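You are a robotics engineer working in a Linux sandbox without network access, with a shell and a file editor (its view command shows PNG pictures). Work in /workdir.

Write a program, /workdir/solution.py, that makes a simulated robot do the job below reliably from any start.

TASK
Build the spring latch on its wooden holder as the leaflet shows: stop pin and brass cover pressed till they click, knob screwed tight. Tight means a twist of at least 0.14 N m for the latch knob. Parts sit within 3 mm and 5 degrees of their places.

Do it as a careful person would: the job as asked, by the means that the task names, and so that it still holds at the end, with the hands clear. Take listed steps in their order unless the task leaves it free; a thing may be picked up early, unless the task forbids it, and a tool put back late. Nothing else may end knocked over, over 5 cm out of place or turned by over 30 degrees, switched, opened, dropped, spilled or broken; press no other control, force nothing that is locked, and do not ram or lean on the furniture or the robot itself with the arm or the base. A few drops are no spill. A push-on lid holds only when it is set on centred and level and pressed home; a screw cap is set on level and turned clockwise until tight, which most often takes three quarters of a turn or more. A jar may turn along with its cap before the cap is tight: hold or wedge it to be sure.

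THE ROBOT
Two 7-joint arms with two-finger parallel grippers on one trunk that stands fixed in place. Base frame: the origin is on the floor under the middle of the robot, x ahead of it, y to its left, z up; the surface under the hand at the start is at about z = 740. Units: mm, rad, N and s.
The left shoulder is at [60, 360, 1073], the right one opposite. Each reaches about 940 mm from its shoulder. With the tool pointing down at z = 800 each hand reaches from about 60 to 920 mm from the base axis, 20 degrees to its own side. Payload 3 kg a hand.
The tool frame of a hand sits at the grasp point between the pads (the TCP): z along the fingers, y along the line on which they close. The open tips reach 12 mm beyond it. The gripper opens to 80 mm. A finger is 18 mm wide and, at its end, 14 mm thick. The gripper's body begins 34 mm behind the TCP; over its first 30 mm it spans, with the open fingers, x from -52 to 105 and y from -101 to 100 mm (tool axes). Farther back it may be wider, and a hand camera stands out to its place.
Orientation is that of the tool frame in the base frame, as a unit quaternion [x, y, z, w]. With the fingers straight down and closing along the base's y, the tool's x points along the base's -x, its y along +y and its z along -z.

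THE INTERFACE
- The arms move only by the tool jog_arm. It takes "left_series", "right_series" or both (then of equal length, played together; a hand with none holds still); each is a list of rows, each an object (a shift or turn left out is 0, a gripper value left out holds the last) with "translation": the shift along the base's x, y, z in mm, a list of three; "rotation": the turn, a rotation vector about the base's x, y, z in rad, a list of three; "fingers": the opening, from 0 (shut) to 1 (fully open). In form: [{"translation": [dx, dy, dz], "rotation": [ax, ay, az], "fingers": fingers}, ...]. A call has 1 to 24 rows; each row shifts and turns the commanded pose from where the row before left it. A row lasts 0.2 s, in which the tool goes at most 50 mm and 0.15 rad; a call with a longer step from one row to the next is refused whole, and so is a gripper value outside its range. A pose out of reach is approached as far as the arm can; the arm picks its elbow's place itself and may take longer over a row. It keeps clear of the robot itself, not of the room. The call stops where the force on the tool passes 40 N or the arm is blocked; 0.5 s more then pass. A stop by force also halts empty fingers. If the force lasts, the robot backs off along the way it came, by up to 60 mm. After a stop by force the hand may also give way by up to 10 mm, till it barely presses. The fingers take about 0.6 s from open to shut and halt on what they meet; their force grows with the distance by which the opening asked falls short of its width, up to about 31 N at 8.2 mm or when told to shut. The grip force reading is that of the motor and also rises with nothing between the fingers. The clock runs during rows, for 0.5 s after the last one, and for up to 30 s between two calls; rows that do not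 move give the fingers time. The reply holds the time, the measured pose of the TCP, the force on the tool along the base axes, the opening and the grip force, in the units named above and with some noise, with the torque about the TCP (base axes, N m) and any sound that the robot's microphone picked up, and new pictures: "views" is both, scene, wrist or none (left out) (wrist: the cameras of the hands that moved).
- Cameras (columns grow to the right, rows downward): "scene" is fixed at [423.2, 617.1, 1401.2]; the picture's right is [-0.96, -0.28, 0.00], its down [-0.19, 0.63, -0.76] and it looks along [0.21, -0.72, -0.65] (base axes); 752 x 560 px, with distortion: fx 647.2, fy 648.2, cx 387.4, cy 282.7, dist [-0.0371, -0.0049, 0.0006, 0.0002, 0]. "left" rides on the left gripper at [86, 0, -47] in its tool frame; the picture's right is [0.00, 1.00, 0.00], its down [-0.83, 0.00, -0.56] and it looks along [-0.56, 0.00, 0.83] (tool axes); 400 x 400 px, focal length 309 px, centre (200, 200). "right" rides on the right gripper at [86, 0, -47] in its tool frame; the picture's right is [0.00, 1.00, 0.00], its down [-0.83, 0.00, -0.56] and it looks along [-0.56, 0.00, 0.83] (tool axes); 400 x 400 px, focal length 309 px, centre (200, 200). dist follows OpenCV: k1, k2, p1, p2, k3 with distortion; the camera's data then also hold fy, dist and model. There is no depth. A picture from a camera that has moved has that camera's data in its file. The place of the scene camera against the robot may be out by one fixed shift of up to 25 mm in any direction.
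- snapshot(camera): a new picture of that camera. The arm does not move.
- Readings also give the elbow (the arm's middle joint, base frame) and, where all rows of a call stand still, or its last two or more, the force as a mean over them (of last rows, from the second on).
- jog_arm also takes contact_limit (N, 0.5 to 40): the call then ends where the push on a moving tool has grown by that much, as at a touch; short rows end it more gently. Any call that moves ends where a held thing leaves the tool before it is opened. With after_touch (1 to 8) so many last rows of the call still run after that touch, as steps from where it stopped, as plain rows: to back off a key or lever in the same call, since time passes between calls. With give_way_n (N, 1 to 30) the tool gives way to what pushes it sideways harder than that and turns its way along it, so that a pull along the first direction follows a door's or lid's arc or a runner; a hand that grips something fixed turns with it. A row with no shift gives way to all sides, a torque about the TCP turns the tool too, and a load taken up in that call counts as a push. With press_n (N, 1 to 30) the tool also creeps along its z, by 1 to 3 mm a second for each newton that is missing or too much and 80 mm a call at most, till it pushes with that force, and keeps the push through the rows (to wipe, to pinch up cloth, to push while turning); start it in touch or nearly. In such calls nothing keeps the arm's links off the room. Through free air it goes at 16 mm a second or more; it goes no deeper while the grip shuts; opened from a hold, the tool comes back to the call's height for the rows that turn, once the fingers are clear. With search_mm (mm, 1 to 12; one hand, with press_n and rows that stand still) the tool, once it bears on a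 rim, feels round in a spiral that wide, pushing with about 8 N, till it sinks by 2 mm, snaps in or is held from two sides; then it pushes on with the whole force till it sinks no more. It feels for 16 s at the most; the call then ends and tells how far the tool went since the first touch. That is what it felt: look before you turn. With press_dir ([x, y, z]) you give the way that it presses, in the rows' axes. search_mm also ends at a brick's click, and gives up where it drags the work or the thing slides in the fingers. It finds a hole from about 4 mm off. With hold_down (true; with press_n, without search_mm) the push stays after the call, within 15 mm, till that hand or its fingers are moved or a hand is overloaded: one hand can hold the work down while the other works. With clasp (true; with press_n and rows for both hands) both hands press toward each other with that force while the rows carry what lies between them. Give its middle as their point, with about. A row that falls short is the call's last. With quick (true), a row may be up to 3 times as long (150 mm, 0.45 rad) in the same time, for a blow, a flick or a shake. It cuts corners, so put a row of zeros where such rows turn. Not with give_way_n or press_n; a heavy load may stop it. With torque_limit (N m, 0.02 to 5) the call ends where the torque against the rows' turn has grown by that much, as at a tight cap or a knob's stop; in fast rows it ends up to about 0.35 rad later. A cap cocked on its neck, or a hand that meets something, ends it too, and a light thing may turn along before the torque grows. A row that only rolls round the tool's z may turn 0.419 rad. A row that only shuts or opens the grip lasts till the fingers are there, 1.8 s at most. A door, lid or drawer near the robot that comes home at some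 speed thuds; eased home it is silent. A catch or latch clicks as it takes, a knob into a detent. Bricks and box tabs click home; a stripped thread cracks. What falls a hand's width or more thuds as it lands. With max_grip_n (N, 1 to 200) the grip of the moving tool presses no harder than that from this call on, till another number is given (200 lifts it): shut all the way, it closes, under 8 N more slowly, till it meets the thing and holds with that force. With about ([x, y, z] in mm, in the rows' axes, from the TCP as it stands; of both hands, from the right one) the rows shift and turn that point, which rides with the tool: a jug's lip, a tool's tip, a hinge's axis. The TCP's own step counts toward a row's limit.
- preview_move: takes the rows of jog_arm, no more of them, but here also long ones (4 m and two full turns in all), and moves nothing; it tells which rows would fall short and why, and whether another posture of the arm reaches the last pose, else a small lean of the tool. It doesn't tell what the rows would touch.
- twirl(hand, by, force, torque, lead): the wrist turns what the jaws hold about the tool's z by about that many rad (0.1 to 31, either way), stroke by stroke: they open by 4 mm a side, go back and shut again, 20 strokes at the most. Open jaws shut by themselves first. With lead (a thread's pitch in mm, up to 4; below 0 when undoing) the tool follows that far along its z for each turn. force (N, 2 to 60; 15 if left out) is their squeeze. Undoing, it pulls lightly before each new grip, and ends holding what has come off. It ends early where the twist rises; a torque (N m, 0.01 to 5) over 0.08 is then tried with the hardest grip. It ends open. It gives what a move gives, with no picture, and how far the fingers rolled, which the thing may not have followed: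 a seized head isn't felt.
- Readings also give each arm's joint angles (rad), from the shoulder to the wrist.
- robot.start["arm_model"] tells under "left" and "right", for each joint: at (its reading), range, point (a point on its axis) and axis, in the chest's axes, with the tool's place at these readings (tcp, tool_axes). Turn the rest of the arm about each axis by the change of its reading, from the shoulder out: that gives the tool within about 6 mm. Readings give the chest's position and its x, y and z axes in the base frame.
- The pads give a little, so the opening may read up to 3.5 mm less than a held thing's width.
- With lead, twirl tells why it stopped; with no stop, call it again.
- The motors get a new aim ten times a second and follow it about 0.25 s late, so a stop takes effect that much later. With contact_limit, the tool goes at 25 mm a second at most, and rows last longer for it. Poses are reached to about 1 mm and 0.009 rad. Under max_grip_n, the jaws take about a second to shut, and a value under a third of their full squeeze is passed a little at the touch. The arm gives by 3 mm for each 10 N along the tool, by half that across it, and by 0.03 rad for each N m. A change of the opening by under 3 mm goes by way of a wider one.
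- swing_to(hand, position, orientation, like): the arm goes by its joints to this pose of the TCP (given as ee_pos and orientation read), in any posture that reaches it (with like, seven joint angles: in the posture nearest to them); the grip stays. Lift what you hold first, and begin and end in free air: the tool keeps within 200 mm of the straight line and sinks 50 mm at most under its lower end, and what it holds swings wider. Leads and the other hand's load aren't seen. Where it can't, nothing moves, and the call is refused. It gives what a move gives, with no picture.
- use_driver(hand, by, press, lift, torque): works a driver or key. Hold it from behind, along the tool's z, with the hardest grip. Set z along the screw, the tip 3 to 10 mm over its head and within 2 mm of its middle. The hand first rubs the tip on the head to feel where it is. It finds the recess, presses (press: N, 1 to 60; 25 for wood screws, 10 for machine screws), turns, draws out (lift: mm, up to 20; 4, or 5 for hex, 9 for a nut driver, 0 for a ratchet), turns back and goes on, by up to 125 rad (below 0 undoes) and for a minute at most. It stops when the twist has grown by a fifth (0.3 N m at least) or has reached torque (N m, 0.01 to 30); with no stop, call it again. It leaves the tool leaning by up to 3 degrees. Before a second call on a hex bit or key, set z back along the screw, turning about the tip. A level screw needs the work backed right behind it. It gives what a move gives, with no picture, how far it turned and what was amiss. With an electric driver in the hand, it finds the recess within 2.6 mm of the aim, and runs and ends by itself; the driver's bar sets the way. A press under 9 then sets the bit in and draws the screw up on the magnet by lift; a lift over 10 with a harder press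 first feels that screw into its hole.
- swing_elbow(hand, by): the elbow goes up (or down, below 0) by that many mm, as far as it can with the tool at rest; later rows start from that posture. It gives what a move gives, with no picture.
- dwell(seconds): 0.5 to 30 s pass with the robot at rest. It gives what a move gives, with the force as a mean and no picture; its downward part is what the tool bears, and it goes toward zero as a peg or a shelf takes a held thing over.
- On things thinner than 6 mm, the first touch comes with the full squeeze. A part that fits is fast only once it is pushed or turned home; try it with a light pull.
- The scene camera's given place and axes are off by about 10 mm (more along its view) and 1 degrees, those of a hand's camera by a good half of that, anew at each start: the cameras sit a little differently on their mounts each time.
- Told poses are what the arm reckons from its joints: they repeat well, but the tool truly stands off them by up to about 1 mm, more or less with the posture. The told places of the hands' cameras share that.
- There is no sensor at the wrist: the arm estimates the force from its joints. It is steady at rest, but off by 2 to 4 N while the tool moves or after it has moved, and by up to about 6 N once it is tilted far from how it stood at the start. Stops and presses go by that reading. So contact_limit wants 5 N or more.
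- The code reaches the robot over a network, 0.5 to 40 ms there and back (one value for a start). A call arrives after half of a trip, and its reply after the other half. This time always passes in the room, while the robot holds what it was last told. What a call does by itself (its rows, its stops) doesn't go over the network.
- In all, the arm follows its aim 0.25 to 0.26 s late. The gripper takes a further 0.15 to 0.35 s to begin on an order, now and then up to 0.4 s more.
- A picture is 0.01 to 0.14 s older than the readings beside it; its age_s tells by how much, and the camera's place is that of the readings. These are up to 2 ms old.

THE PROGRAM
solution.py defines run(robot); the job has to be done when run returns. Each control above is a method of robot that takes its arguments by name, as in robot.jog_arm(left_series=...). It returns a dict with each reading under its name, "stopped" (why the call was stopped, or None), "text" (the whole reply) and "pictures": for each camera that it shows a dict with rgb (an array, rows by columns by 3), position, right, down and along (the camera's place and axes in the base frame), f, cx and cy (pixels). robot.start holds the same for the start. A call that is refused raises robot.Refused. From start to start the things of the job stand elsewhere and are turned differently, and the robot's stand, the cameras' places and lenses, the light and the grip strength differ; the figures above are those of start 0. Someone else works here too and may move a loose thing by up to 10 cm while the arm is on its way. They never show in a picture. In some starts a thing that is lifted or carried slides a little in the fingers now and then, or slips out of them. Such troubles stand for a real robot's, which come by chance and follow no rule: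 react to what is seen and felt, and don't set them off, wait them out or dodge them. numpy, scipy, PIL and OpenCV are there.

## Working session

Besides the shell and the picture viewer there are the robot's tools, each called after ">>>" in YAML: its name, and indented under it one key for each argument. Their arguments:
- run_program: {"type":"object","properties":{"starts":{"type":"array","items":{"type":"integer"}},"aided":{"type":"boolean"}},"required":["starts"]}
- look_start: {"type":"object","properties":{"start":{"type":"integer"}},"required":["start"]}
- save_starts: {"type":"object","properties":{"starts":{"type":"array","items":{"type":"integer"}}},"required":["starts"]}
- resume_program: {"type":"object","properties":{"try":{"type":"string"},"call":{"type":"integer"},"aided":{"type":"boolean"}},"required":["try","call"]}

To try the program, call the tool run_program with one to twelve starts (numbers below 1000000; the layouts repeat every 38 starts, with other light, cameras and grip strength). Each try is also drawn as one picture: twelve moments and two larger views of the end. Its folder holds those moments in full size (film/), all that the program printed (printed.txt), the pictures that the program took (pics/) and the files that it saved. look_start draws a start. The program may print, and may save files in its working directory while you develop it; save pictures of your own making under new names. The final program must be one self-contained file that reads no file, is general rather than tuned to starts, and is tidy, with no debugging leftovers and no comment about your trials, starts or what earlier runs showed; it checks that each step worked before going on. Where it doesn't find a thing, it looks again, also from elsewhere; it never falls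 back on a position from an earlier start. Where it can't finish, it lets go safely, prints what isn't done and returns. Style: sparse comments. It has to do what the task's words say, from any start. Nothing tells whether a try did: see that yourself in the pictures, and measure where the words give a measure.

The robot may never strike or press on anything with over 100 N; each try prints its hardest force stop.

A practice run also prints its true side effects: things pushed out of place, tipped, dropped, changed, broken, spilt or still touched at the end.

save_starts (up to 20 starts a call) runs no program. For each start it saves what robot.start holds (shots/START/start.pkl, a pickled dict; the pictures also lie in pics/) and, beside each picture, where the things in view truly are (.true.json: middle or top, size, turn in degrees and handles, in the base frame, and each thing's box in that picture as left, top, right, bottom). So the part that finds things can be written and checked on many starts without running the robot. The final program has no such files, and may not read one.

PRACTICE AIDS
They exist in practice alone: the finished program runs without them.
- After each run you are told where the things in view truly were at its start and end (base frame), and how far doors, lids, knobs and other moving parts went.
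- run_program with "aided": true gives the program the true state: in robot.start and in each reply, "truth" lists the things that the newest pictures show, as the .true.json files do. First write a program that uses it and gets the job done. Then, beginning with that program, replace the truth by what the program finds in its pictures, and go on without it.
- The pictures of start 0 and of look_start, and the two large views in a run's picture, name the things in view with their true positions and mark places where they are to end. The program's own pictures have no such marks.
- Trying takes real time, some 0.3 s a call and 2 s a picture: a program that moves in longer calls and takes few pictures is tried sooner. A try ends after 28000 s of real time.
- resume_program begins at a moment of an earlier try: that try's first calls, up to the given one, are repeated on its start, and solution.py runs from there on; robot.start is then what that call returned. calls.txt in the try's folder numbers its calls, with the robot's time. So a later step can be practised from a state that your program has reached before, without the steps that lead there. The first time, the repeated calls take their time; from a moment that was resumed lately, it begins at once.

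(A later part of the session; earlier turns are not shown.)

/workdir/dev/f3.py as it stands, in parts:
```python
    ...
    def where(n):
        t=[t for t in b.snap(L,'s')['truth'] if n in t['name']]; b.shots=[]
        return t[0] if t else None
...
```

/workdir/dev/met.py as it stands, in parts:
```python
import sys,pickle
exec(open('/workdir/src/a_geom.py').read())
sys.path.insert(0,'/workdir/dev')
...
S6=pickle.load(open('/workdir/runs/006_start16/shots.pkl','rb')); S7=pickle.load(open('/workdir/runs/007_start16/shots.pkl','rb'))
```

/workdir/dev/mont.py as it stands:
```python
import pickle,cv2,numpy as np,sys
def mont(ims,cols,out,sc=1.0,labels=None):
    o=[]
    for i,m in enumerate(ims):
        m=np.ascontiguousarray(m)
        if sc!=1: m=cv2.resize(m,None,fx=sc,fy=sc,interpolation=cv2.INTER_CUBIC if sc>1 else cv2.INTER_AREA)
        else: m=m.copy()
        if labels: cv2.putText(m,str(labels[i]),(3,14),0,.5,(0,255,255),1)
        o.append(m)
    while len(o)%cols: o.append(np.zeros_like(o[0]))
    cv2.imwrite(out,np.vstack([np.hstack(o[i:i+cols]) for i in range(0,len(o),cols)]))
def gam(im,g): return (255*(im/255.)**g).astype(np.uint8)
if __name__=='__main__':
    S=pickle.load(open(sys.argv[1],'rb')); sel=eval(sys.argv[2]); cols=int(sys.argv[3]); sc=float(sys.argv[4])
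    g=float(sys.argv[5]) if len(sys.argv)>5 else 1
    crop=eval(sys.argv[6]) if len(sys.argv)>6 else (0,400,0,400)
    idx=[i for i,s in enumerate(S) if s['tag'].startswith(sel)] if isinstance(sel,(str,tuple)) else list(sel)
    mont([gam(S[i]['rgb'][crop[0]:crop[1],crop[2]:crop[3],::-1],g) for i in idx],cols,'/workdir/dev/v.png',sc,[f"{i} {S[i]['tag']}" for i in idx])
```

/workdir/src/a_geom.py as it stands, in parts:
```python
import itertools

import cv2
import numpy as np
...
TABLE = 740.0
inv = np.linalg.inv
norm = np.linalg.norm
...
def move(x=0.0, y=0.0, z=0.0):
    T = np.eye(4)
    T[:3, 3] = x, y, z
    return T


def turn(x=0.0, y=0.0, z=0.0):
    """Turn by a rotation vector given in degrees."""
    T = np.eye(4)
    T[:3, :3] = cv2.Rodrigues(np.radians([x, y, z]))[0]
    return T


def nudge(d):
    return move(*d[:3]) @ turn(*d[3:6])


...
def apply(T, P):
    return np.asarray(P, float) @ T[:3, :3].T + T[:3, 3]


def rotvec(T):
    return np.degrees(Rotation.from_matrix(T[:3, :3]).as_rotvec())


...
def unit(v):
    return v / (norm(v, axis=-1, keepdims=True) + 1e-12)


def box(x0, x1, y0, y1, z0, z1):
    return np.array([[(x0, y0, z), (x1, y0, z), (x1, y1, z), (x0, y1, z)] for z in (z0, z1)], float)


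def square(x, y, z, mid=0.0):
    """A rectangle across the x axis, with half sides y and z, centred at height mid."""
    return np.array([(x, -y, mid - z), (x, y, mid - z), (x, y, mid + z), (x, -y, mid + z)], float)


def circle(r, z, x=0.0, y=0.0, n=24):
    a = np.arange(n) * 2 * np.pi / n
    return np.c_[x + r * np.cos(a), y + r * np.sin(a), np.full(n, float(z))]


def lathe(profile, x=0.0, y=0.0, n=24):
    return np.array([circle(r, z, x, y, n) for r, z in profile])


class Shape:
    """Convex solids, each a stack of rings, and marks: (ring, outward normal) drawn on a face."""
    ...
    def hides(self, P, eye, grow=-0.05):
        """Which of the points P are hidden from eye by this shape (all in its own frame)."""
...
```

```bash
cd /workdir
python3 - <<'EOF'
import pickle
S=pickle.load(open('runs/006_start16/shots.pkl','rb')); print([(i,s['tag']) for i,s in enumerate(S)])
import os
for d in ('004_start22','005_start22'):
    print(d,os.listdir('runs/'+d))
    if os.path.exists(f'runs/{d}/shots.pkl'): print([(i,s['tag']) for i,s in enumerate(pickle.load(open(f'runs/{d}/shots.pkl','rb')))])
EOF
```

```text
[(0, 'plate'), (1, 'plate_top'), (2, 'plate'), (3, 'plate'), (4, 'plate'), (5, 'plate'), (6, 'plate'), (7, 'guide'), (8, 'guide_top'), (9, 'guide'), (10, 'guide'), (11, 'guide'), (12, 'spring'), (13, 'spring_top'), (14, 'spring'), (15, 'spring'), (16, 'knob'), (17, 'knob_top'), (18, 'knob'), (19, 'knob'), (20, 'pin'), (21, 'pin_top'), (22, 'pin'), (23, 'pin'), (24, 'holder'), (25, 'holder_top'), (26, 'holder'), (27, 'holder'), (28, 'holder'), (29, 'bar'), (30, 'bar_top'), (31, 'bar'), (32, 'bar'), (33, 'bar'), (34, 'bar2'), (35, 'bar2_top'), (36, 'bar2'), (37, 'bar2'), (38, 'bar2'), (39, 'cover'), (40, 'cover_top'), (41, 'cover'), (42, 'cover'), (43, 'cover'),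 (44, 'board'), (45, 'board_top'), (46, 'board'), (47, 'board'), (48, 'board'), (49, 'holder'), (50, 'holder_top'), (51, 'holder'), (52, 'holder'), (53, 'holder')]
004_start22 ['film', 'calls.txt', 'solution.py', 'printed.txt', 'shots.pkl', 'pics', 'film.png']
[(0, 'leaf168_50'), (1, 'leaf84_50'), (2, 'leaf0_50'), (3, 'leaf-84_50'), (4, 'leaf-168_50'), (5, 'leaf-168_-75'), (6, 'leaf-84_-75'), (7, 'leaf0_-75'), (8, 'leaf84_-75'), (9, 'leaf168_-75')]
005_start22 ['film', 'calls.txt', 'solution.py', 'printed.txt', 'shots.pkl', 'pics', 'film.png']
[(0, 'leaf160_35'), (1, 'leaf80_35'), (2, 'leaf0_35'), (3, 'leaf160_-85'), (4, 'leaf80_-85'), (5, 'leaf0_-85'), (6, 'leaf-80_35'), (7, 'leaf-160_35'), (8, 'leaf-80_-85'), (9, 'leaf-160_-85')]
```

```bash
cd /workdir; rm dev/v.png; python3 - <<'EOF'
exec(open('dev/met.py').read())
S=pickle.load(open('runs/005_start22/shots.pkl','rb'))
a=[gam(S6[i]['rgb'][110:290,110:290,::-1],.7) for i in (12,13,14,16,18,20)]
a=[cv2.resize(x,(400,400),interpolation=cv2.INTER_CUBIC) for x in a]
a+=[gam(S[i]['rgb'][::-1,::-1,::-1],.7) for i in (8,9)]
mont(a,4,'dev/v.png',1.1)
EOF
```

```text
(no output)
```

View /workdir/dev/v.png

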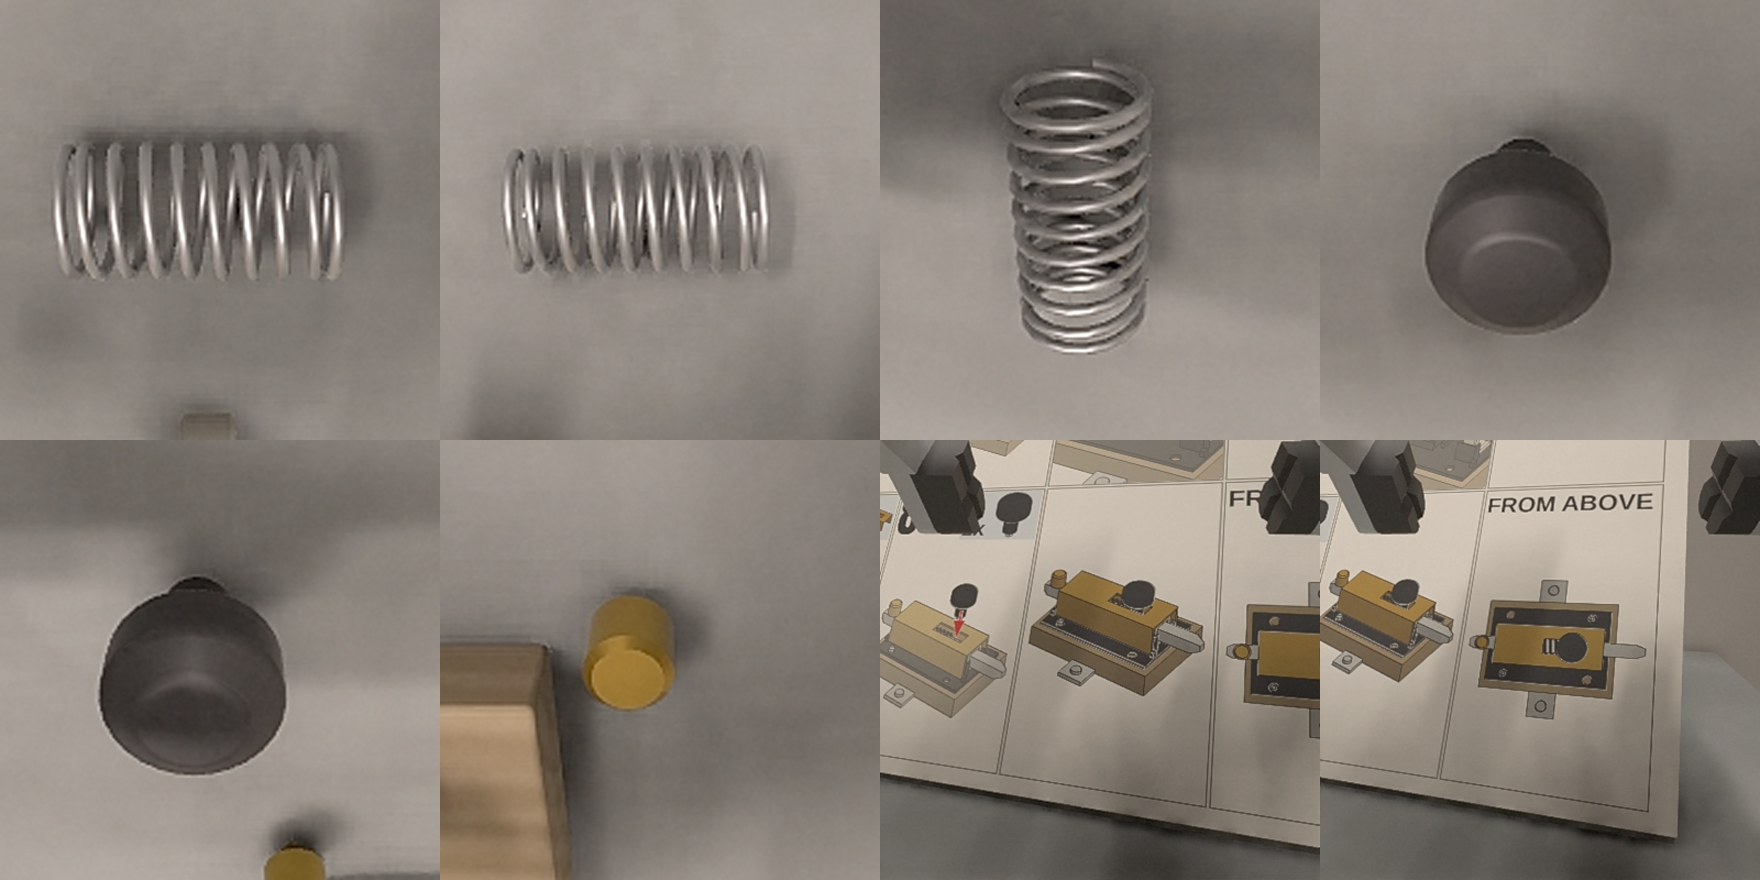

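```bash
cd /workdir; rm dev/v.png; python3 - <<'EOF'
exec(open('dev/met.py').read())
S=pickle.load(open('runs/005_start22/shots.pkl','rb'))
im=np.ascontiguousarray(S[9]['rgb'][::-1,::-1,::-1])
# hole centres as seen in the montage
pts=(np.array([[1511,614],[1592,619],[1503,673],[1587,679]])-[1320,440])/1.1
dst=np.array([[-38,28],[38,28],[-38,-28],[38,-28]])
sc=9
def to(p): return np.c_[(p[:,0]+80)*sc,(50-p[:,1])*sc].astype('f4')
Hm=cv2.getPerspectiveTransform(pts.astype('f4'),to(dst))
w=gam(cv2.warpPerspective(im,Hm,(180*sc,100*sc),flags=cv2.INTER_CUBIC),.6)
for x in range(-80,100,5):
    for y in (0,28,-28,10): cv2.circle(w,tuple(to(np.array([[x,y]]))[0].astype(int).tolist()),3 if x%10==0 else 1,(0,0,255),-1)
cv2.imwrite('dev/v.png',w)
EOF
```

```text
(no output)
```

View /workdir/dev/v.png

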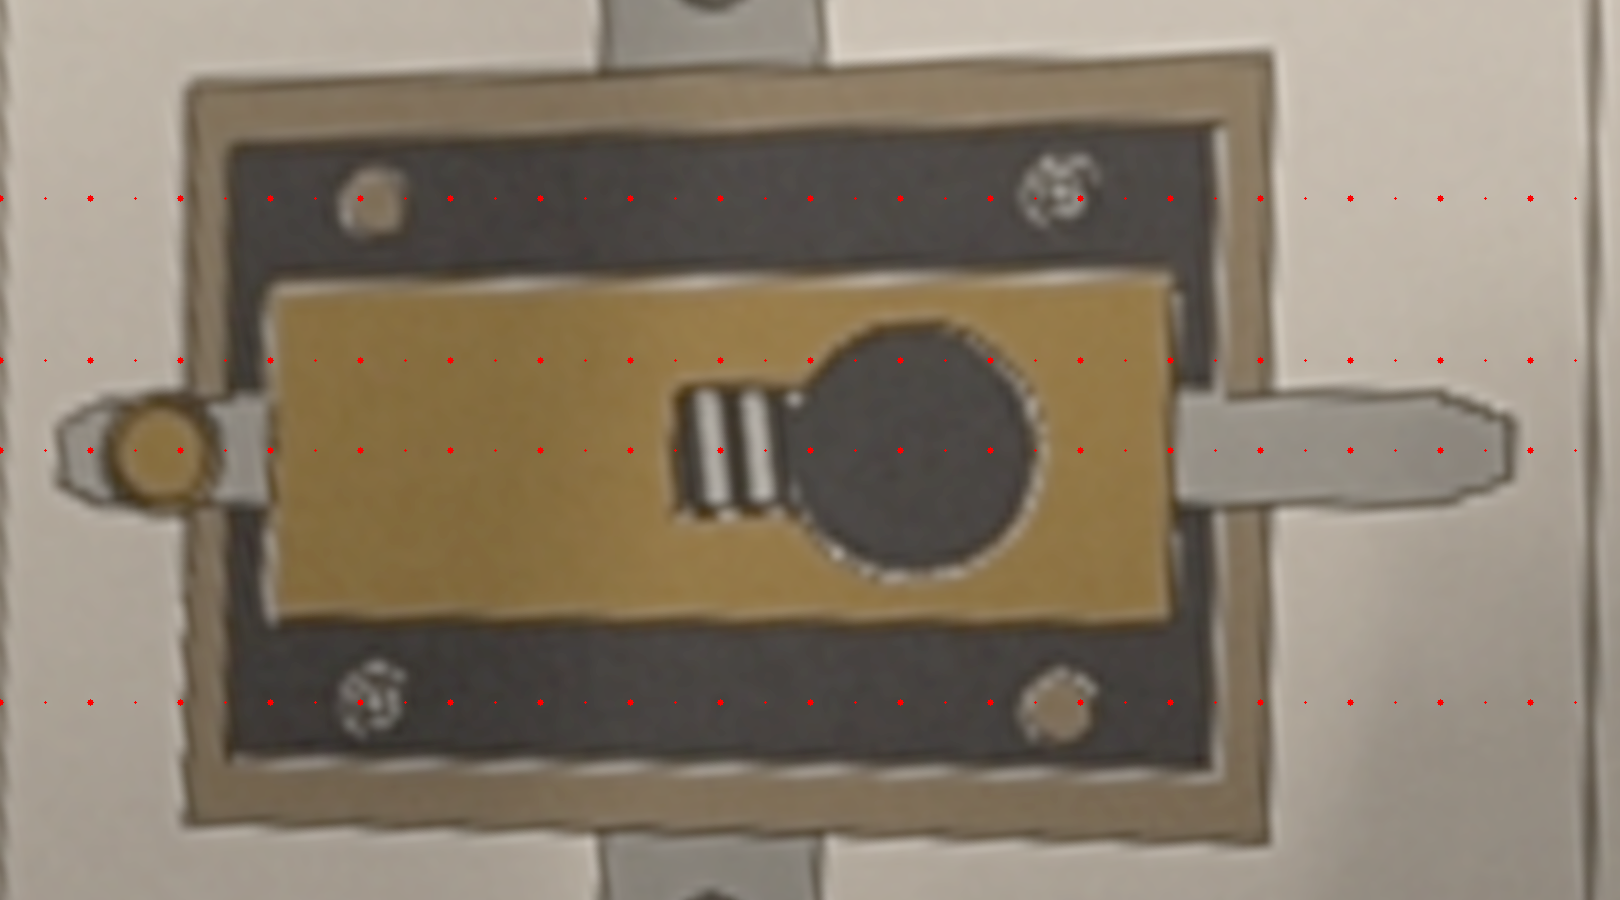

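```bash
cd /workdir
python3 - <<'EOF'
s=open('src/a_geom.py').read()
s=s.replace("import itertools\n","import itertools\nfrom functools import cached_property, lru_cache\n")
s=s.replace('''def box(x0''','''def mirrored(solids, xs=(1, -1), ys=(1, -1)):
    return [np.array(s) * (x, y, 1) for s in solids for x in xs for y in ys]


def box(x0''')
s=s.replace('''def square(x, y, z''','''def level(x0, x1, y0, y1, z):
    return box(x0, x1, y0, y1, z, z)[0]


def square(x, y, z''')
s+='''
    @lru_cache(maxsize=None)
    def template(self, azimuth, elevation):
        """Points on edges, their tangents, points inside and points just outside, seen from that direction."""
        ray = apply(turn(z=azimuth) @ turn(y=-elevation), (1, 0, 0))
        eye = self.centre + 300 * ray
        index, outline = self.seen(eye)
        out = self.n1[index] + self.n2[index]
        out = unit(out - np.outer(out @ ray, ray))
        weight = self.length[index] * norm(np.cross(self.tangents[index], ray), axis=1) * np.where(outline, 1, 0.5)

        def spread(points, weights, n):
            total = np.cumsum(weights + 1e-9)
            return points[np.searchsorted(total, (np.arange(n) + 0.5) / n * total[-1])]

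        def covered(points):
            return self.hides(2 * points - eye, eye)

        points = self.points[index]
        inside = points + (self.centre - points) * (np.arange(len(index)) % 4 / 5)[:, None] - 2 * out
        outside = points + 4.5 * out
        chosen = spread(index, weight, 60)
        return np.vstack([self.points[chosen], self.points[chosen] + self.tangents[chosen],
                          spread(inside, weight * covered(inside), 30),
                          spread(outside, weight * ~covered(outside), 30)]).astype(np.float32)
'''
open('src/a_geom.py','w').write(s)
EOF
cat > src/b_parts.py <<'EOF'


# ---------------------------------------------------------------- the things

UP = (0, 0, 1)
DOWN = turn(y=180)
ALONG_X = turn(y=90)
FLIP = turn(z=180)


class Kind:
    """A sort of thing: its shape, what it is made of, its turns onto itself and the ways it can lie."""

    def __init__(self, name, shape, material, twins=(np.eye(4),), rests=()):
        self.name, self.shape, self.material, self.twins = name, shape, material, list(twins)
        self.rests = []
        for R in (np.eye(4), *rests):
            corners = apply(R, shape.corners)
            self.rests.append(move(*-apply(R, shape.centre)[:2], -corners[:, 2].min()) @ R)


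def round_about(axis):
    return [turn(**{axis: angle}) for angle in range(0, 360, 15)]


def post_rings():
    return [level(33.7, 50.3, 13.5, y, z) for y, z in ((16.4, 3), (16.4, 15.1), (14.5, 18.8))]


HOLDER = Kind("wooden holder", Shape(
    [box(-59.6, 59.6, -41.9, 41.9, 0, 18.2)]
    + [lathe([(3, 18.2), (3, 23), (1.5, 27.3)], s * 38, s * 28, 16) for s in (1, -1)]
    + mirrored([box(-11.5, 11.5, 41.9, 63.6, 0, 3), lathe([(4.5, 3), (4.5, 5.9)], 0, 54.2, 16)], xs=(1,))), "wood")
PLATE = Kind("plate", Shape(
    [box(-55, 55, -35, 35, 0, 3), box(-29.7, 11, -11.9, 11.9, 3, 4.7), box(14.7, 17.3, -7.9, 7.9, 3, 7.5)]
    + mirrored([box(-29.7, 11, 11.9, 14.1, 3, 10.8)], xs=(1,))
    + mirrored([post_rings(), box(33.7, 35.55, 9.1, 13.5, 3, 18.8), box(48.5, 50.3, 9.1, 13.5, 3, 18.8),
                box(50.8, 53.9, 16.5, 20.9, 3, 7.9)]),
    [(circle(3.65, 3, x, y, 16), UP) for x in (38, -38) for y in (28, -28)]), "dark")
GUIDE = Kind("guide", Shape(
    [[square(-6, 12.1, 12.1), square(-5, 13, 13), square(5, 13, 13), square(6, 12.1, 12.1)]],
    [(square(s * 6, 8.1, 8.1), (s, 0, 0)) for s in (1, -1)], step=1.5), "nylon",
    [turn(x=a) @ F for a in (0, 90, 180, 270) for F in (np.eye(4), FLIP)], [ALONG_X])
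SPRING = Kind("spring", Shape([apply(ALONG_X, lathe([(11, -23), (11, 23)]))], step=1.5), "coils",
              [R @ F for R in round_about("x") for F in (np.eye(4), FLIP)], [ALONG_X])
BAR = Kind("bar", Shape(
    [[square(-80, 3.2, 3.2), square(-75.4, 6, 6), square(71.7, 6, 6), square(80, 3.2, 3.2)]],
    [(circle(r, 6 * s, x, 0, 16), (0, 0, s)) for x, r in ((-67.9, 3.2), (17.4, 3.45)) for s in (1, -1)]), "steel",
    [np.eye(4), turn(x=180)], [turn(x=90)])
PIN = Kind("stop pin", Shape([lathe([(7, 6.4), (7, 18.3), (5.5, 20)]), lathe([(1.8, 0), (2.9, 2), (2.9, 6.4)], n=12)],
                             step=1), "brass", round_about("z"), [ALONG_X, turn(y=38), turn(y=180)])
COVER = Kind("cover", Shape(
    [box(-50, 50, -18.8, 18.8, 26, 28)] + mirrored([box(-50, 50, 16.8, 18.8, 0, 26)], xs=(1,)),
    [(level(-4.2, 33.8, -7.2, 7.2, 28), UP)]), "brass", rests=[turn(x=90), turn(x=-90), turn(x=180)])
KNOB = Kind("knob", Shape([lathe([(10, 20), (14, 24.6), (14, 33.9), (8.8, 40)], n=32), lathe([(6.1, 6), (6.1, 20)]),
                           lathe([(2, 0), (3, 1.5), (3, 6)], n=12)], step=1), "dark",
            round_about("z"), [turn(y=66), turn(y=180)])
BOARD = Kind("knob board", Shape([box(-50, 50, -28, 28, 0, 18)],
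                                 [(circle(6.7, 18, -24.2), UP), (circle(3.45, 18, 26.1), UP)]), "wood")
LEAFLET = Kind("leaflet", Shape([[level(-210, 210, 0, 3, 0), level(-210, 210, 135, 138, 265)]], step=6), "paper")


@lru_cache(maxsize=None)
def fingers(width):
    """Both fingers in the tool frame."""
    def finger(near, far):
        return [level(-x, x, width / 2 + a, width / 2 + b, z) for x, a, b, z in zip((6.1, 8.8, 8.8), near, far, (11.7, 9, -5.7))]

    pad, back = finger((0, 0, 0), (9.3, 9.1, 8.1)), finger((9.3, 9.1, 8.1), (13.6, 13.8, 14.6))
    shank = [back[-1]] + [level(-8.8, 8.8, width / 2 + 15, width / 2 + 26, z) for z in (-20.8, -36)]
    return Shape(mirrored([pad, back, shank[:2], shank[1:]], xs=(1,)), step=1.5)
EOF
cat > src/c_vision.py <<'EOF'


# ---------------------------------------------------------------- seeing

MOUNT = move(86, 0, -47) @ turn(y=-34.22) @ turn(z=90)
LYING = (20, 20, 0.3, 0.3, 0.3, 20)


def ramp(value, low, high):
    return np.clip((value - low) / (high - low), 0, 1)


def blur(image, sigma):
    return cv2.GaussianBlur(image, (0, 0), sigma)


def sample(image, uv, how=cv2.INTER_LINEAR):
    uv = uv.astype(np.float32)
    return cv2.remap(image, uv[..., 0], uv[..., 1], how, borderMode=cv2.BORDER_REPLICATE)


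class Camera:
    """What is learnt about a hand's camera: how it sits on the tool and how it shows the grey of the table."""

    def __init__(self):
        self.mount = MOUNT.copy()
        self.grey = np.full(3, 120, np.float32)


class View:
    def __init__(self, camera, picture, tool, width):
        self.camera, self.tool, self.width = camera, tool, width
        self.rgb = blur(picture["rgb"].astype(np.float32), 0.6)
        self.f, self.mid = picture["f"], np.array([picture["cx"], picture["cy"]]) - 0.5
        self.size = np.array(self.rgb.shape[1::-1])
        self.maps = {}

    @property
    def pose(self):
        return self.tool @ self.camera.mount

    def pixels(self, P):
        return self.f * P[..., :2] / np.maximum(P[..., 2:], 1) + self.mid.astype(P.dtype)

    def within(self, uv, border=2):
        return ((uv > border) & (uv < self.size - 1 - border)).all(-1)

    def ground(self, uv):
        rays = np.c_[(uv - self.mid) / self.f, np.ones(len(uv))] @ self.pose[:3, :3].T
        return self.pose[:3, 3] + rays * (TABLE - self.pose[2, 3]) / np.minimum(rays[:, 2:], -1e-3)

    @cached_property
    def open_sight(self):
        """1 where the fingers don't block the view."""
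        mask = np.ones(self.rgb.shape[:2], np.uint8)
        for solid in fingers(round(self.width, 1)).solids:
            uv = self.pixels(apply(inv(self.camera.mount), solid.reshape(-1, 3)))
            cv2.fillConvexPoly(mask, cv2.convexHull(np.round(uv).astype(np.int32)), 0)
        return cv2.erode(mask, np.ones((7, 7), np.uint8)).astype(np.float32)

    def shows(self, P):
        uv = self.pixels(apply(inv(self.pose), P))
        return self.within(uv) & (sample(self.open_sight, uv[None])[0] > 0.5)

    @cached_property
    def gradient(self):
        """The strength of the edge at each pixel, from 0 to 1, and twice the angle of its normal."""
        image = np.log(self.rgb + 25)
        gx, gy = (cv2.Sobel(image, cv2.CV_32F, *d) / 8 for d in ((1, 0), (0, 1)))
        a, b = (gx * gx - gy * gy).mean(2), 2 * (gx * gy).mean(2)
        return np.hypot(a, b) ** 0.5, np.arctan2(b, a)

    def oriented(self, slack):
        """For eight directions of an edge: how well one within slack pixels runs that way."""
        if slack not in self.maps:
            strength, angle = self.gradient
            strength = ramp(strength, 0.008, 0.03) * ramp(strength / (cv2.dilate(strength, np.ones((3, 3))) + 1e-6), 0.6, 0.9)
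            disc = cv2.getStructuringElement(cv2.MORPH_ELLIPSE, (2 * (slack // 2) + 1,) * 2)
            self.maps[slack] = np.stack([
                blur(cv2.dilate((strength * ramp(np.cos(angle - k * np.pi / 4), 0.6, 0.9)).astype(np.float32), disc), 0.4 * slack)
                for k in range(8)])
        return self.maps[slack]

    @cached_property
    def colours(self):
        """Brightness, redness and yellowness against the table's grey, as logarithms."""
        r, g, b = cv2.split(np.log((blur(self.rgb, 0.7) + 8) / (self.camera.grey + 8)))
        return (r + g) / 2, r - g, g - b

    def edges(self, shape, pose, reach, others=()):
        """The shape's edge points (camera frame), how the picture's edges move with them, how far off these lie."""
        C = inv(self.pose) @ pose
        index, outline = shape.seen(inv(C)[:3, 3])
        P = apply(C, shape.points[index])
        keep = self.within(self.pixels(P), 3) & (P[:, 2] > 10)
        for other, at in others:
            back = inv(at) @ self.pose
            keep[keep] = ~other.hides(apply(back, P[keep]) if keep.any() else np.zeros((0, 3)), back[:3, 3], 0.5)
        index, outline, P = index[keep], outline[keep], P[keep]
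        if not len(index):
            return P, P, np.zeros(0), np.zeros(0), np.zeros(0), outline
        uv = self.pixels(P)
        along = 10 * (self.pixels(P + 0.1 * shape.tangents[index] @ C[:3, :3].T) - uv)
        span = norm(along, axis=1) * shape.length[index]
        along = unit(along)
        normal = along[:, ::-1] * (1, -1)
        steps = np.arange(-reach - 1, reach + 1.01, 0.5)
        line = uv[:, None] + steps[:, None] * normal[:, None]
        profile = sum(sample(self.rgb, line + k * along[:, None], cv2.INTER_CUBIC) for k in (-1.2, 0, 1.2)) / 3
        slope = norm(profile[:, 2:] - profile[:, :-2], axis=2) / np.sqrt(3)
        slope /= (profile.mean((1, 2))[:, None] + 60) / 180
        peak = (slope[:, 1:-1] >= slope[:, :-2]) & (slope[:, 1:-1] > slope[:, 2:])
        merit = peak * np.minimum(slope[:, 1:-1], 25) * np.exp(-0.5 * (steps[2:-2] / (0.6 * reach)) ** 2)
        i, j = np.arange(len(uv)), merit.argmax(1) + 1
        a, b, c = slope[i, j - 1], slope[i, j], slope[i, j + 1]
        found = merit.max(1) > 0
        offset = found * (steps[j + 1] + 0.25 * (a - c) / np.minimum(a - 2 * b + c, -1e-6))
        pull = self.f / P[:, 2:] * np.c_[normal, -(normal * P[:, :2]).sum(1) / P[:, 2]]
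        return P, pull, offset, found * ramp(b, 2, 8), span, outline

    def blockers(self, others=()):
        return [(fingers(round(self.width, 1)), self.tool), *others]

    def match(self, shape, poses, slack, material=None):
        """How well the picture bears out each of many poses, and which share of the shape is in view."""
        C = (inv(self.pose) @ poses).astype(np.float32)
        eye = unit(-np.einsum("nji,nj->ni", C[:, :3, :3], C[:, :3, 3]) - shape.centre)
        azimuth = np.round(np.degrees(np.arctan2(eye[:, 1], eye[:, 0])) / 15).astype(int) % 24
        elevation = np.round(np.degrees(np.arcsin(np.clip(eye[:, 2], -1, 1))) / 10).astype(int) + 9
        key, maps = azimuth * 19 + elevation, self.oriented(slack)
        score, share = np.zeros(len(poses)), np.zeros(len(poses))
        for k in np.unique(key):
            points, members = shape.template(int(k // 19 * 15), int(k % 19 * 10 - 90)), np.flatnonzero(key == k)
            for n in np.array_split(members, len(members) // 2000 + 1):
                uv = self.pixels(points @ C[n, :3, :3].transpose(0, 2, 1) + C[n, None, :3, 3])
                way = uv[:, 60:120] - uv[:, :60]
                way = np.round(np.arctan2(way[..., 0], -way[..., 1]) * 8 / np.pi).astype(int) % 8
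                u, v = (np.clip(uv[..., i] + 0.5, 0, self.size[i] - 1).astype(int) for i in (0, 1))
                seen = self.within(uv) * (self.open_sight[v, u] if material else 1)

                def mean(values, part):
                    return (values * seen[:, part]).sum(1) / np.maximum(seen[:, part].sum(1), 1)

                score[n], share[n] = mean(maps[way, v[:, :60], u[:, :60]], slice(60)), seen[:, :60].mean(1)
                if material:
                    stuff = self.material(material)[v[:, 120:], u[:, 120:]]
                    score[n] = (score[n] + mean(stuff[:, :30], slice(120, 150)) - mean(stuff[:, 30:], slice(150, 180))) / 2
        return score, share


def twist_rows(P, pull, frame):
    """How edge offsets change with a small shift (mm) and turn (degrees) in the axes of frame."""
    P, pull = apply(inv(frame), P), pull @ frame[:3, :3]
    return np.c_[pull, np.radians(np.cross(P, pull))]


def robust_step(rows, offsets, weights, reach, spread, drift):
    stiff = 1 / np.asarray(spread, float) ** 2
    step = np.zeros(len(stiff))
    for scale in (reach, reach / 2, reach / 3, reach / 4):
        w = weights / (1 + ((offsets - rows @ step) / scale) ** 2) ** 2
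        step = np.linalg.solve((rows.T * w) @ rows + np.diag(stiff), (rows.T * w) @ offsets - stiff * drift)
    return step


def fit(shape, pose, views, spread=LYING, reaches=(5, 3, 2, 2), others=(), axes=np.eye(4)):
    """Moves the pose onto the edges in the views; spread says how far it may be off along and about the axes."""
    drift = np.zeros(6)
    for reach in reaches:
        frame = axes.copy()
        frame[:3, 3] = apply(pose, shape.centre)
        found = [(view, view.edges(shape, pose, reach, view.blockers(others))) for view in views]
        rows = np.vstack([twist_rows(e[0], e[1], inv(view.pose) @ frame) for view, e in found])
        offsets, weights = (np.concatenate(c) for c in zip(*((e[2], e[3] * np.minimum(e[4] / 3, 1)) for _, e in found)))
        step = robust_step(rows, offsets, weights, reach, spread, drift)
        drift += step
        pose = frame @ nudge(step) @ inv(frame) @ pose
    return pose


def support(shape, pose, view, others=()):
    """The share of the shape's edges that the picture shows, and their length in pixels."""
    _, _, offset, strength, span, outline = view.edges(shape, pose, 2, view.blockers(others))
    weight = span * np.where(outline, 1, 0.5)
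    return (weight * strength * ramp(abs(offset), 1.5, 0.7)).sum() / (weight.sum() + 1e-9), span.sum()


def shifted(pose, **spans):
    """The pose shifted over a grid; each span is (half its width, its step)."""
    grid = np.meshgrid(*(np.arange(-spans[a][0], spans[a][0] + 1e-6, spans[a][1]) if a in spans else [0] for a in "xyz"))
    poses = np.tile(pose, (grid[0].size, 1, 1))
    poses[:, :3, 3] += np.stack([g.ravel() for g in grid], 1)
    return poses


def calibrate(camera, views, sights=(), holder=None, reaches=(6, 4, 3, 2, 2)):
    """Fits the camera's mount to the fingers in the views and, with sights of the holder, to that too."""
    for reach in reaches:
        rows, offsets, weights = [], [], []
        for view, on_holder in [(v, False) for v in views] + [(v, True) for v in sights]:
            thing = (HOLDER.shape, holder, reach, view.blockers()) if on_holder else (fingers(view.width), view.tool, reach)
            P, pull, offset, strength, _, _ = view.edges(*thing)
            own = twist_rows(P, pull, inv(view.pose) @ holder) if on_holder else np.zeros((len(P), 6))
            rows.append(np.c_[-twist_rows(P, pull, np.eye(4)), own])
            offsets.append(offset)
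            weights.append(strength if on_holder else strength / len(views))
        off = inv(MOUNT) @ camera.mount
        spread = (10, 10, 10) + ((0.6,) * 3 if sights else (0.02,) * 3) + (20, 20, 1, 0.05, 0.05, 20)
        step = robust_step(np.vstack(rows), np.concatenate(offsets), np.concatenate(weights), reach, spread,
                           np.r_[off[:3, 3], rotvec(off), np.zeros(6)])
        camera.mount = camera.mount @ nudge(step)
        holder = holder @ nudge(step[6:]) if sights else holder
    return holder


def find_mount(camera, views):
    tools = shifted(np.eye(4), x=(24, 1.5), y=(24, 1.5), z=(24, 3))
    score = sum(np.prod(view.match(fingers(view.width), view.tool @ tools, 5), 0) for view in views)
    camera.mount = inv(tools[score.argmax()]) @ camera.mount
    calibrate(camera, views)
EOF
cat > dev/lib.py <<'EOF'
import sys,pickle,glob,time
sys.path.insert(0,'/workdir/dev')
from mont import mont,gam
exec(''.join(open(f).read() for f in sorted(glob.glob('/workdir/src/*.py'))))
np.set_printoptions(suppress=True,precision=2,linewidth=200)
def tool_of(p):
    T=np.eye(4); T[:3,:3]=Rotation.from_matrix(np.array([p['right'],p['down'],p['along']]).T).as_matrix(); T=T@inv(MOUNT); T[:3,3]=p['tcp']; return T
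def load(path):
    S=pickle.load(open(path,'rb')); cams={'left':Camera(),'right':Camera()}; V=[]
    for p in S:
        if p['hand']=='scene': continue
        v=View(cams[p['hand']],p,tool_of(p),p['width']); v.p=p; v.hand=p['hand']; V.append(v)
    return cams,V
def draw(v,items,sc=2,g=.7,crop=None):
    im=cv2.resize(gam(np.clip(v.rgb,0,255)[:,:,::-1],g),None,fx=sc,fy=sc,interpolation=cv2.INTER_CUBIC)
    for it in items:
        sh,T=it[:2]; C=inv(v.pose)@T; idx,_=sh.seen(inv(C)[:3,3]); P=apply(C,sh.points[idx])
        for u in v.pixels(P[P[:,2]>5]): cv2.circle(im,tuple(np.round(((u+.5)*sc-.5)*16).astype(int).tolist()),9,it[2] if len(it)>2 else (0,0,255),-1,cv2.LINE_AA,4)
    return im if crop is None else im[int(crop[0]*sc):int(crop[1]*sc),int(crop[2]*sc):int(crop[3]*sc)]
def mt(c):
    o=inv(MOUNT)@c.mount; return np.r_[o[:3,3],rotvec(o)]
EOF
cat > dev/t1.py <<'EOF'
exec(open('/workdir/dev/lib.py').read())
print(MOUNT)
ims=[]
for s in range(12):
    cams,V=load(f'runs/008_start{s}/shots.pkl')
    for h in cams:
        t=time.time(); vs=[v for v in V if v.hand==h]
        find_mount(cams[h],vs[:2]); a=mt(cams[h]); calibrate(cams[h],vs)
        q=[round(float(((lambda e:(e[3]*(abs(e[2])<1)).mean())(v.edges(fingers(v.width),v.tool,2)))),2) for v in vs]
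        print(s,h,a[:3],mt(cams[h])[:3],q,round(time.time()-t,1))
        if s<4: ims.append(draw(vs[0],[(fingers(vs[0].width),vs[0].tool)],2.4,.6,(260,400,0,400)))
mont(ims,2,'dev/v.png')
EOF
rm -f dev/v.png; python3 dev/t1.py
```

```text
[[  0.    -0.83  -0.56  86.  ]
 [  1.     0.     0.     0.  ]
 [  0.    -0.56   0.83 -47.  ]
 [  0.     0.     0.     1.  ]]
0 left [ 19.37  -0.16 -30.16] [ 19.51  -0.83 -31.09] [0.24, 0.12, 0.28, 0.18] 0.5
0 right [ 0.9   2.02 -1.42] [ 0.9   2.04 -1.3 ] [0.59, 0.6, 0.58, 0.57] 0.4
1 left [ -7.51  -5.31 -10.04] [ -7.49  -5.32 -10.03] [0.63, 0.65, 0.63, 0.63] 0.4
1 right [-2.82  1.28 -1.4 ] [-2.85  1.32 -1.39] [0.57, 0.54, 0.49, 0.47] 0.4
2 left [-1.24  1.14 -4.55] [-1.22  1.22 -4.45] [0.57, 0.57, 0.52, 0.49] 0.4
2 right [ 1.62 -3.07 -4.95] [ 1.64 -3.11 -4.93] [0.64, 0.64, 0.61, 0.61] 0.4
3 left [-3.57  2.7  -1.93] [-3.56  2.68 -1.95] [0.55, 0.54, 0.39, 0.36] 0.4
3 right [ 1.09  3.53 14.38] [ 1.14  3.36 14.18] [0.48, 0.44, 0.43, 0.48] 0.4
4 left [ 1.32  2.19 10.49] [ 1.35  2.11 10.38] [0.51, 0.51, 0.54, 0.47] 0.4
4 right [ 16.39  16.97 -11.39] [ 16.4   17.05 -11.14] [0.13, 0.21, 0.09, 0.19] 0.4
5 left [ 2.05 -1.32  2.84] [ 2.07 -1.26  2.84] [0.59, 0.62, 0.61, 0.57] 0.4
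5 right [-4.44 -0.47  5.29] [-4.45 -0.44  5.33] [0.58, 0.55, 0.5, 0.54] 0.4
6 left [ 4.73  0.16 -4.54] [ 4.74  0.17 -4.47] [0.67, 0.63, 0.61, 0.59] 0.4
6 right [-3.03 -3.9  -8.54] [-3.   -3.81 -8.35] [0.66, 0.66, 0.61, 0.64] 0.4
7 left [ 10.01  -7.16 -30.35] [ 10.01  -7.32 -30.63] [0.3, 0.21, 0.21, 0.16] 0.4
7 right [-1.37  6.89  0.74] [-1.44  7.1   0.93] [0.6, 0.56, 0.53, 0.55] 0.4
8 left [ -7.25   7.07 -22.53] [ -7.25   6.96 -22.63] [0.24, 0.24, 0.15, 0.23] 0.4
8 right [ 1.74  4.5  -6.42] [ 1.77  4.51 -6.36] [0.63, 0.64, 0.67, 0.68] 0.4
9 left [2.28 4.29 8.14] [2.3  4.27 8.1 ] [0.61, 0.63, 0.61, 0.62] 0.4
9 right [  1.23  -8.43 -31.3 ] [  1.19  -8.59 -31.35] [0.23, 0.17, 0.14, 0.22] 0.4
10 left [-1.55 -0.13 -3.27] [-1.55 -0.18 -3.3 ] [0.67, 0.67, 0.7, 0.65] 0.4
10 right [ 0.1  -0.42 -8.37] [ 0.06 -0.48 -8.47] [0.65, 0.64, 0.62, 0.66] 0.4
11 left [-1.56  2.13  3.43] [-1.53  2.23  3.53] [0.55, 0.55, 0.47, 0.49] 0.4
11 right [-3.33  3.56  2.09] [-3.36  3.61  2.08] [0.58, 0.57, 0.49, 0.5] 0.4
```

View /workdir/dev/v.png

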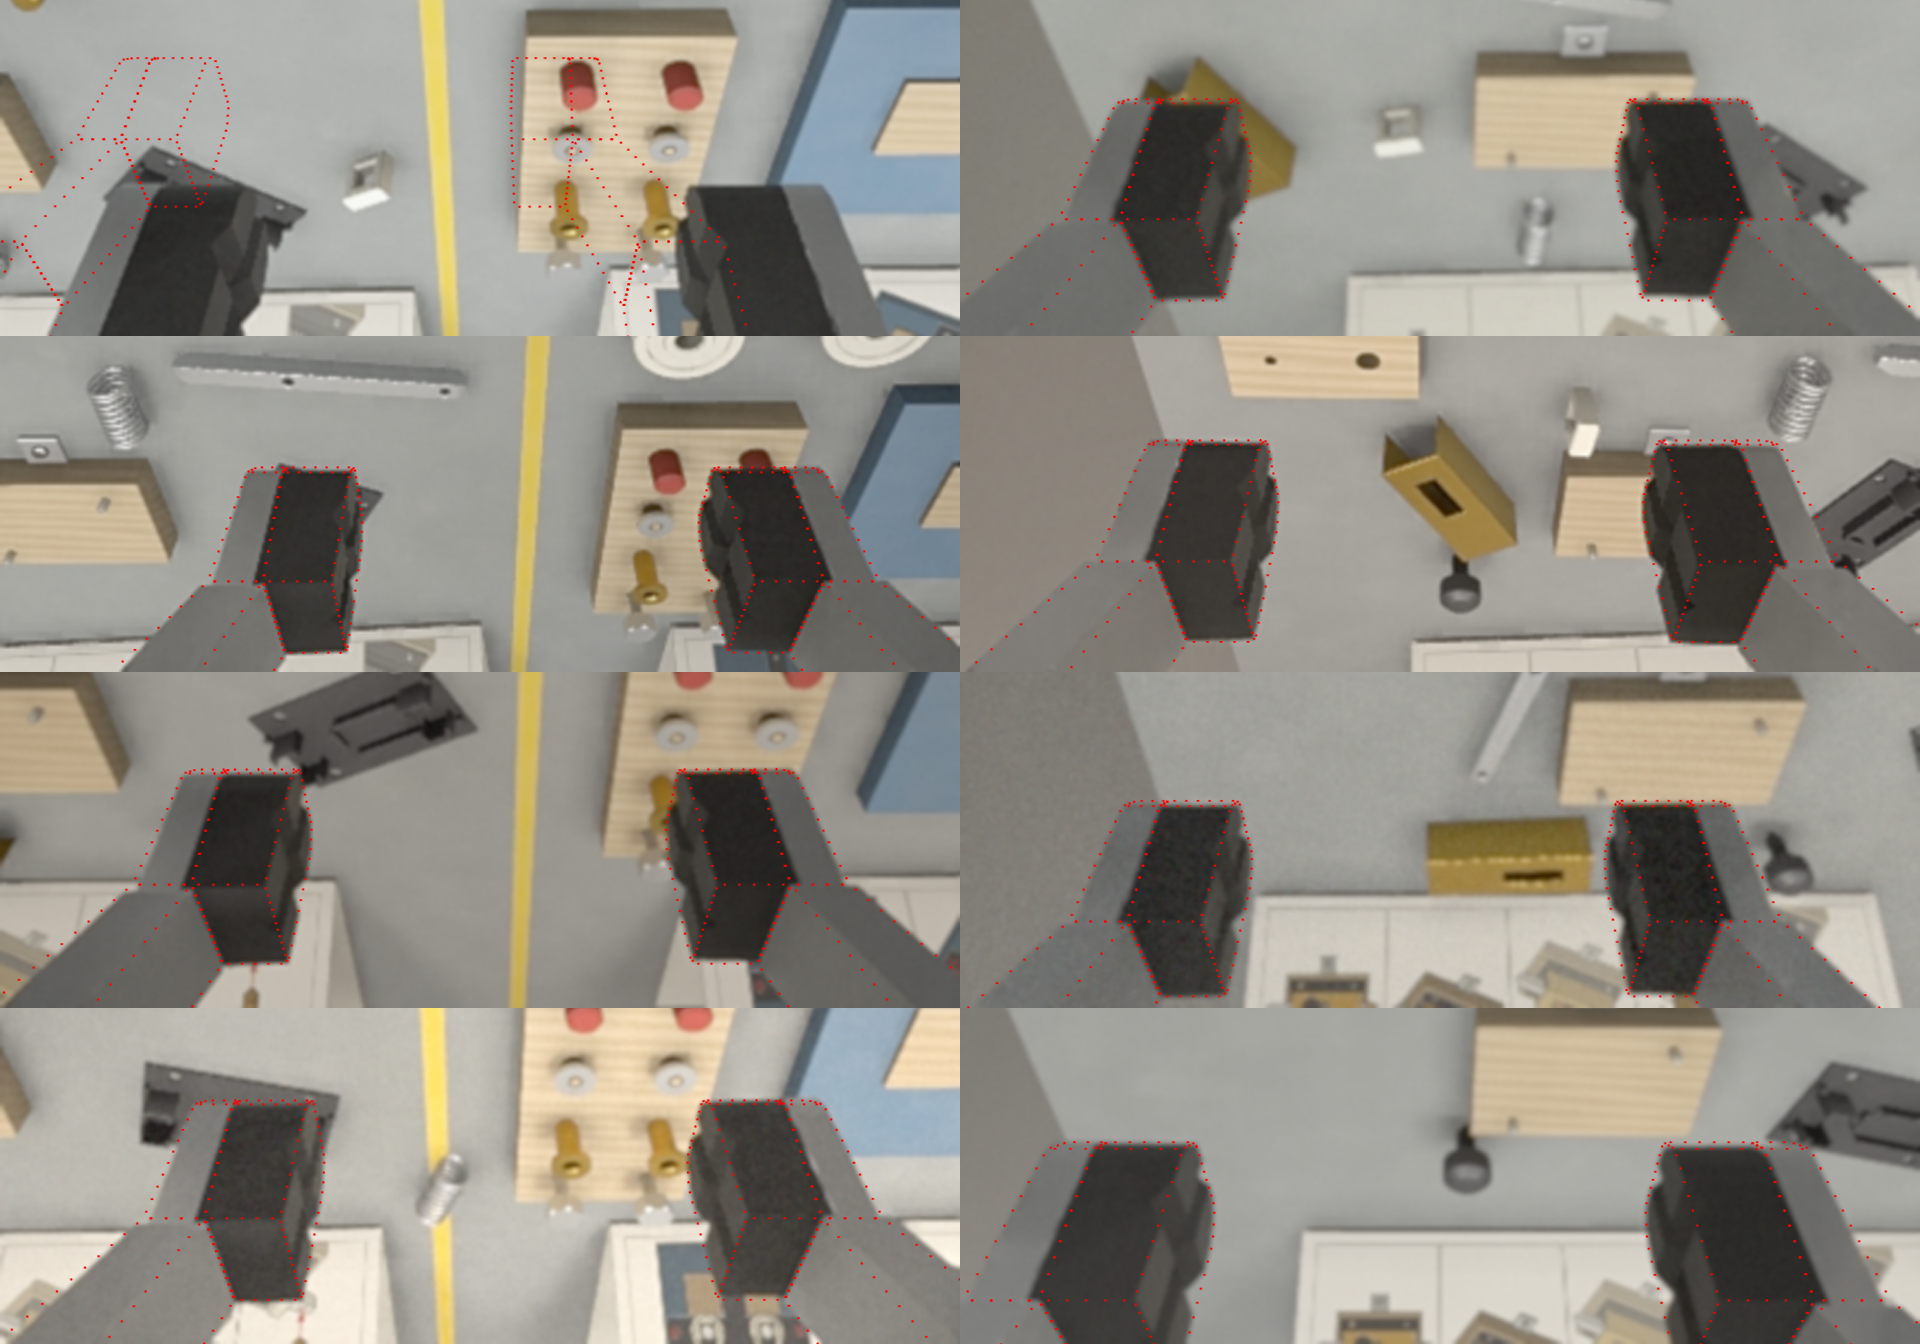

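```bash
cd /workdir; python3 - <<'EOF'
s=open('src/c_vision.py').read()
i=s.index('def find_mount')
s=s[:i]+'''def find_mount(camera, views):
    """The fingers are what stays put in pictures taken from different places with the same opening."""
    view, hand = copy.copy(views[0]), fingers(views[0].width)
    view.maps = {5: np.min([v.oriented(5) for v in views], 0)}
    shifts = shifted(np.eye(4), x=(21, 1), y=(21, 1), z=(36, 4))
    score, share = view.match(hand, view.pose @ shifts @ inv(camera.mount), 5)
    camera.mount = camera.mount @ inv(shifts[(score * np.minimum(share, 0.5)).argmax()])
    calibrate(camera, views)
'''
open('src/c_vision.py','w').write(s)
s=open('src/a_geom.py').read().replace('import itertools','import copy\nimport itertools'); open('src/a_geom.py','w').write(s)
EOF
python3 dev/t1.py | cut -c1-100 | awk 'NR>4' | grep -E '^(0 left|4 right|7 left|8 left|9 right|3|1 )'
```

```text
0 left [ -8.85 -20.25 -26.86] [ -8.54 -19.85 -26.  ] [0.24, 0.28, 0.21, 0.2] 0.4
1 left [ -7.51  -5.31 -10.04] [ -7.49  -5.32 -10.03] [0.64, 0.64, 0.64, 0.63] 0.4
1 right [-2.82  1.29 -1.39] [-2.85  1.32 -1.39] [0.57, 0.53, 0.49, 0.47] 0.4
3 left [-3.57  2.7  -1.93] [-3.56  2.68 -1.95] [0.55, 0.54, 0.39, 0.35] 0.4
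3 right [ 1.07  3.55 14.42] [ 1.14  3.36 14.18] [0.47, 0.43, 0.43, 0.48] 0.4
4 right [-0.82 -8.95  0.28] [-0.9  -9.07 -0.43] [0.37, 0.33, 0.28, 0.3] 0.4
7 left [ 1.95 -6.9   2.05] [ 2.03 -6.58  1.96] [0.46, 0.47, 0.52, 0.53] 0.4
8 left [ 17.61 -19.25 -28.45] [ 17.46 -19.72 -29.94] [0.28, 0.26, 0.19, 0.2] 0.4
9 right [1.83 1.49 6.75] [1.84 1.46 6.73] [0.61, 0.59, 0.51, 0.48] 0.4
```

```bash
cd /workdir; cat > dev/t1b.py <<'EOF'
exec(open('/workdir/dev/lib.py').read())
ims=[]
for s,h in ((0,'left'),(4,'right'),(8,'left'),(7,'left')):
    cams,V=load(f'runs/008_start{s}/shots.pkl')
    vs=[v for v in V if v.hand==h]
    find_mount(cams[h],vs[:2]); print([v.width for v in vs])
    ims+=[draw(v,[(fingers(v.width),v.tool)],1.5,.6,(260,400,0,400)) for v in vs[:3]]
mont(ims,3,'dev/v.png')
EOF
rm -f dev/v.png; python3 dev/t1b.py
```

```text
[50.0, 50.0, 79.9, 79.9]
[49.9, 49.9, 80.0, 80.0]
[50.0, 50.0, 79.9, 79.9]
[50.0, 50.0, 80.1, 80.1]
```

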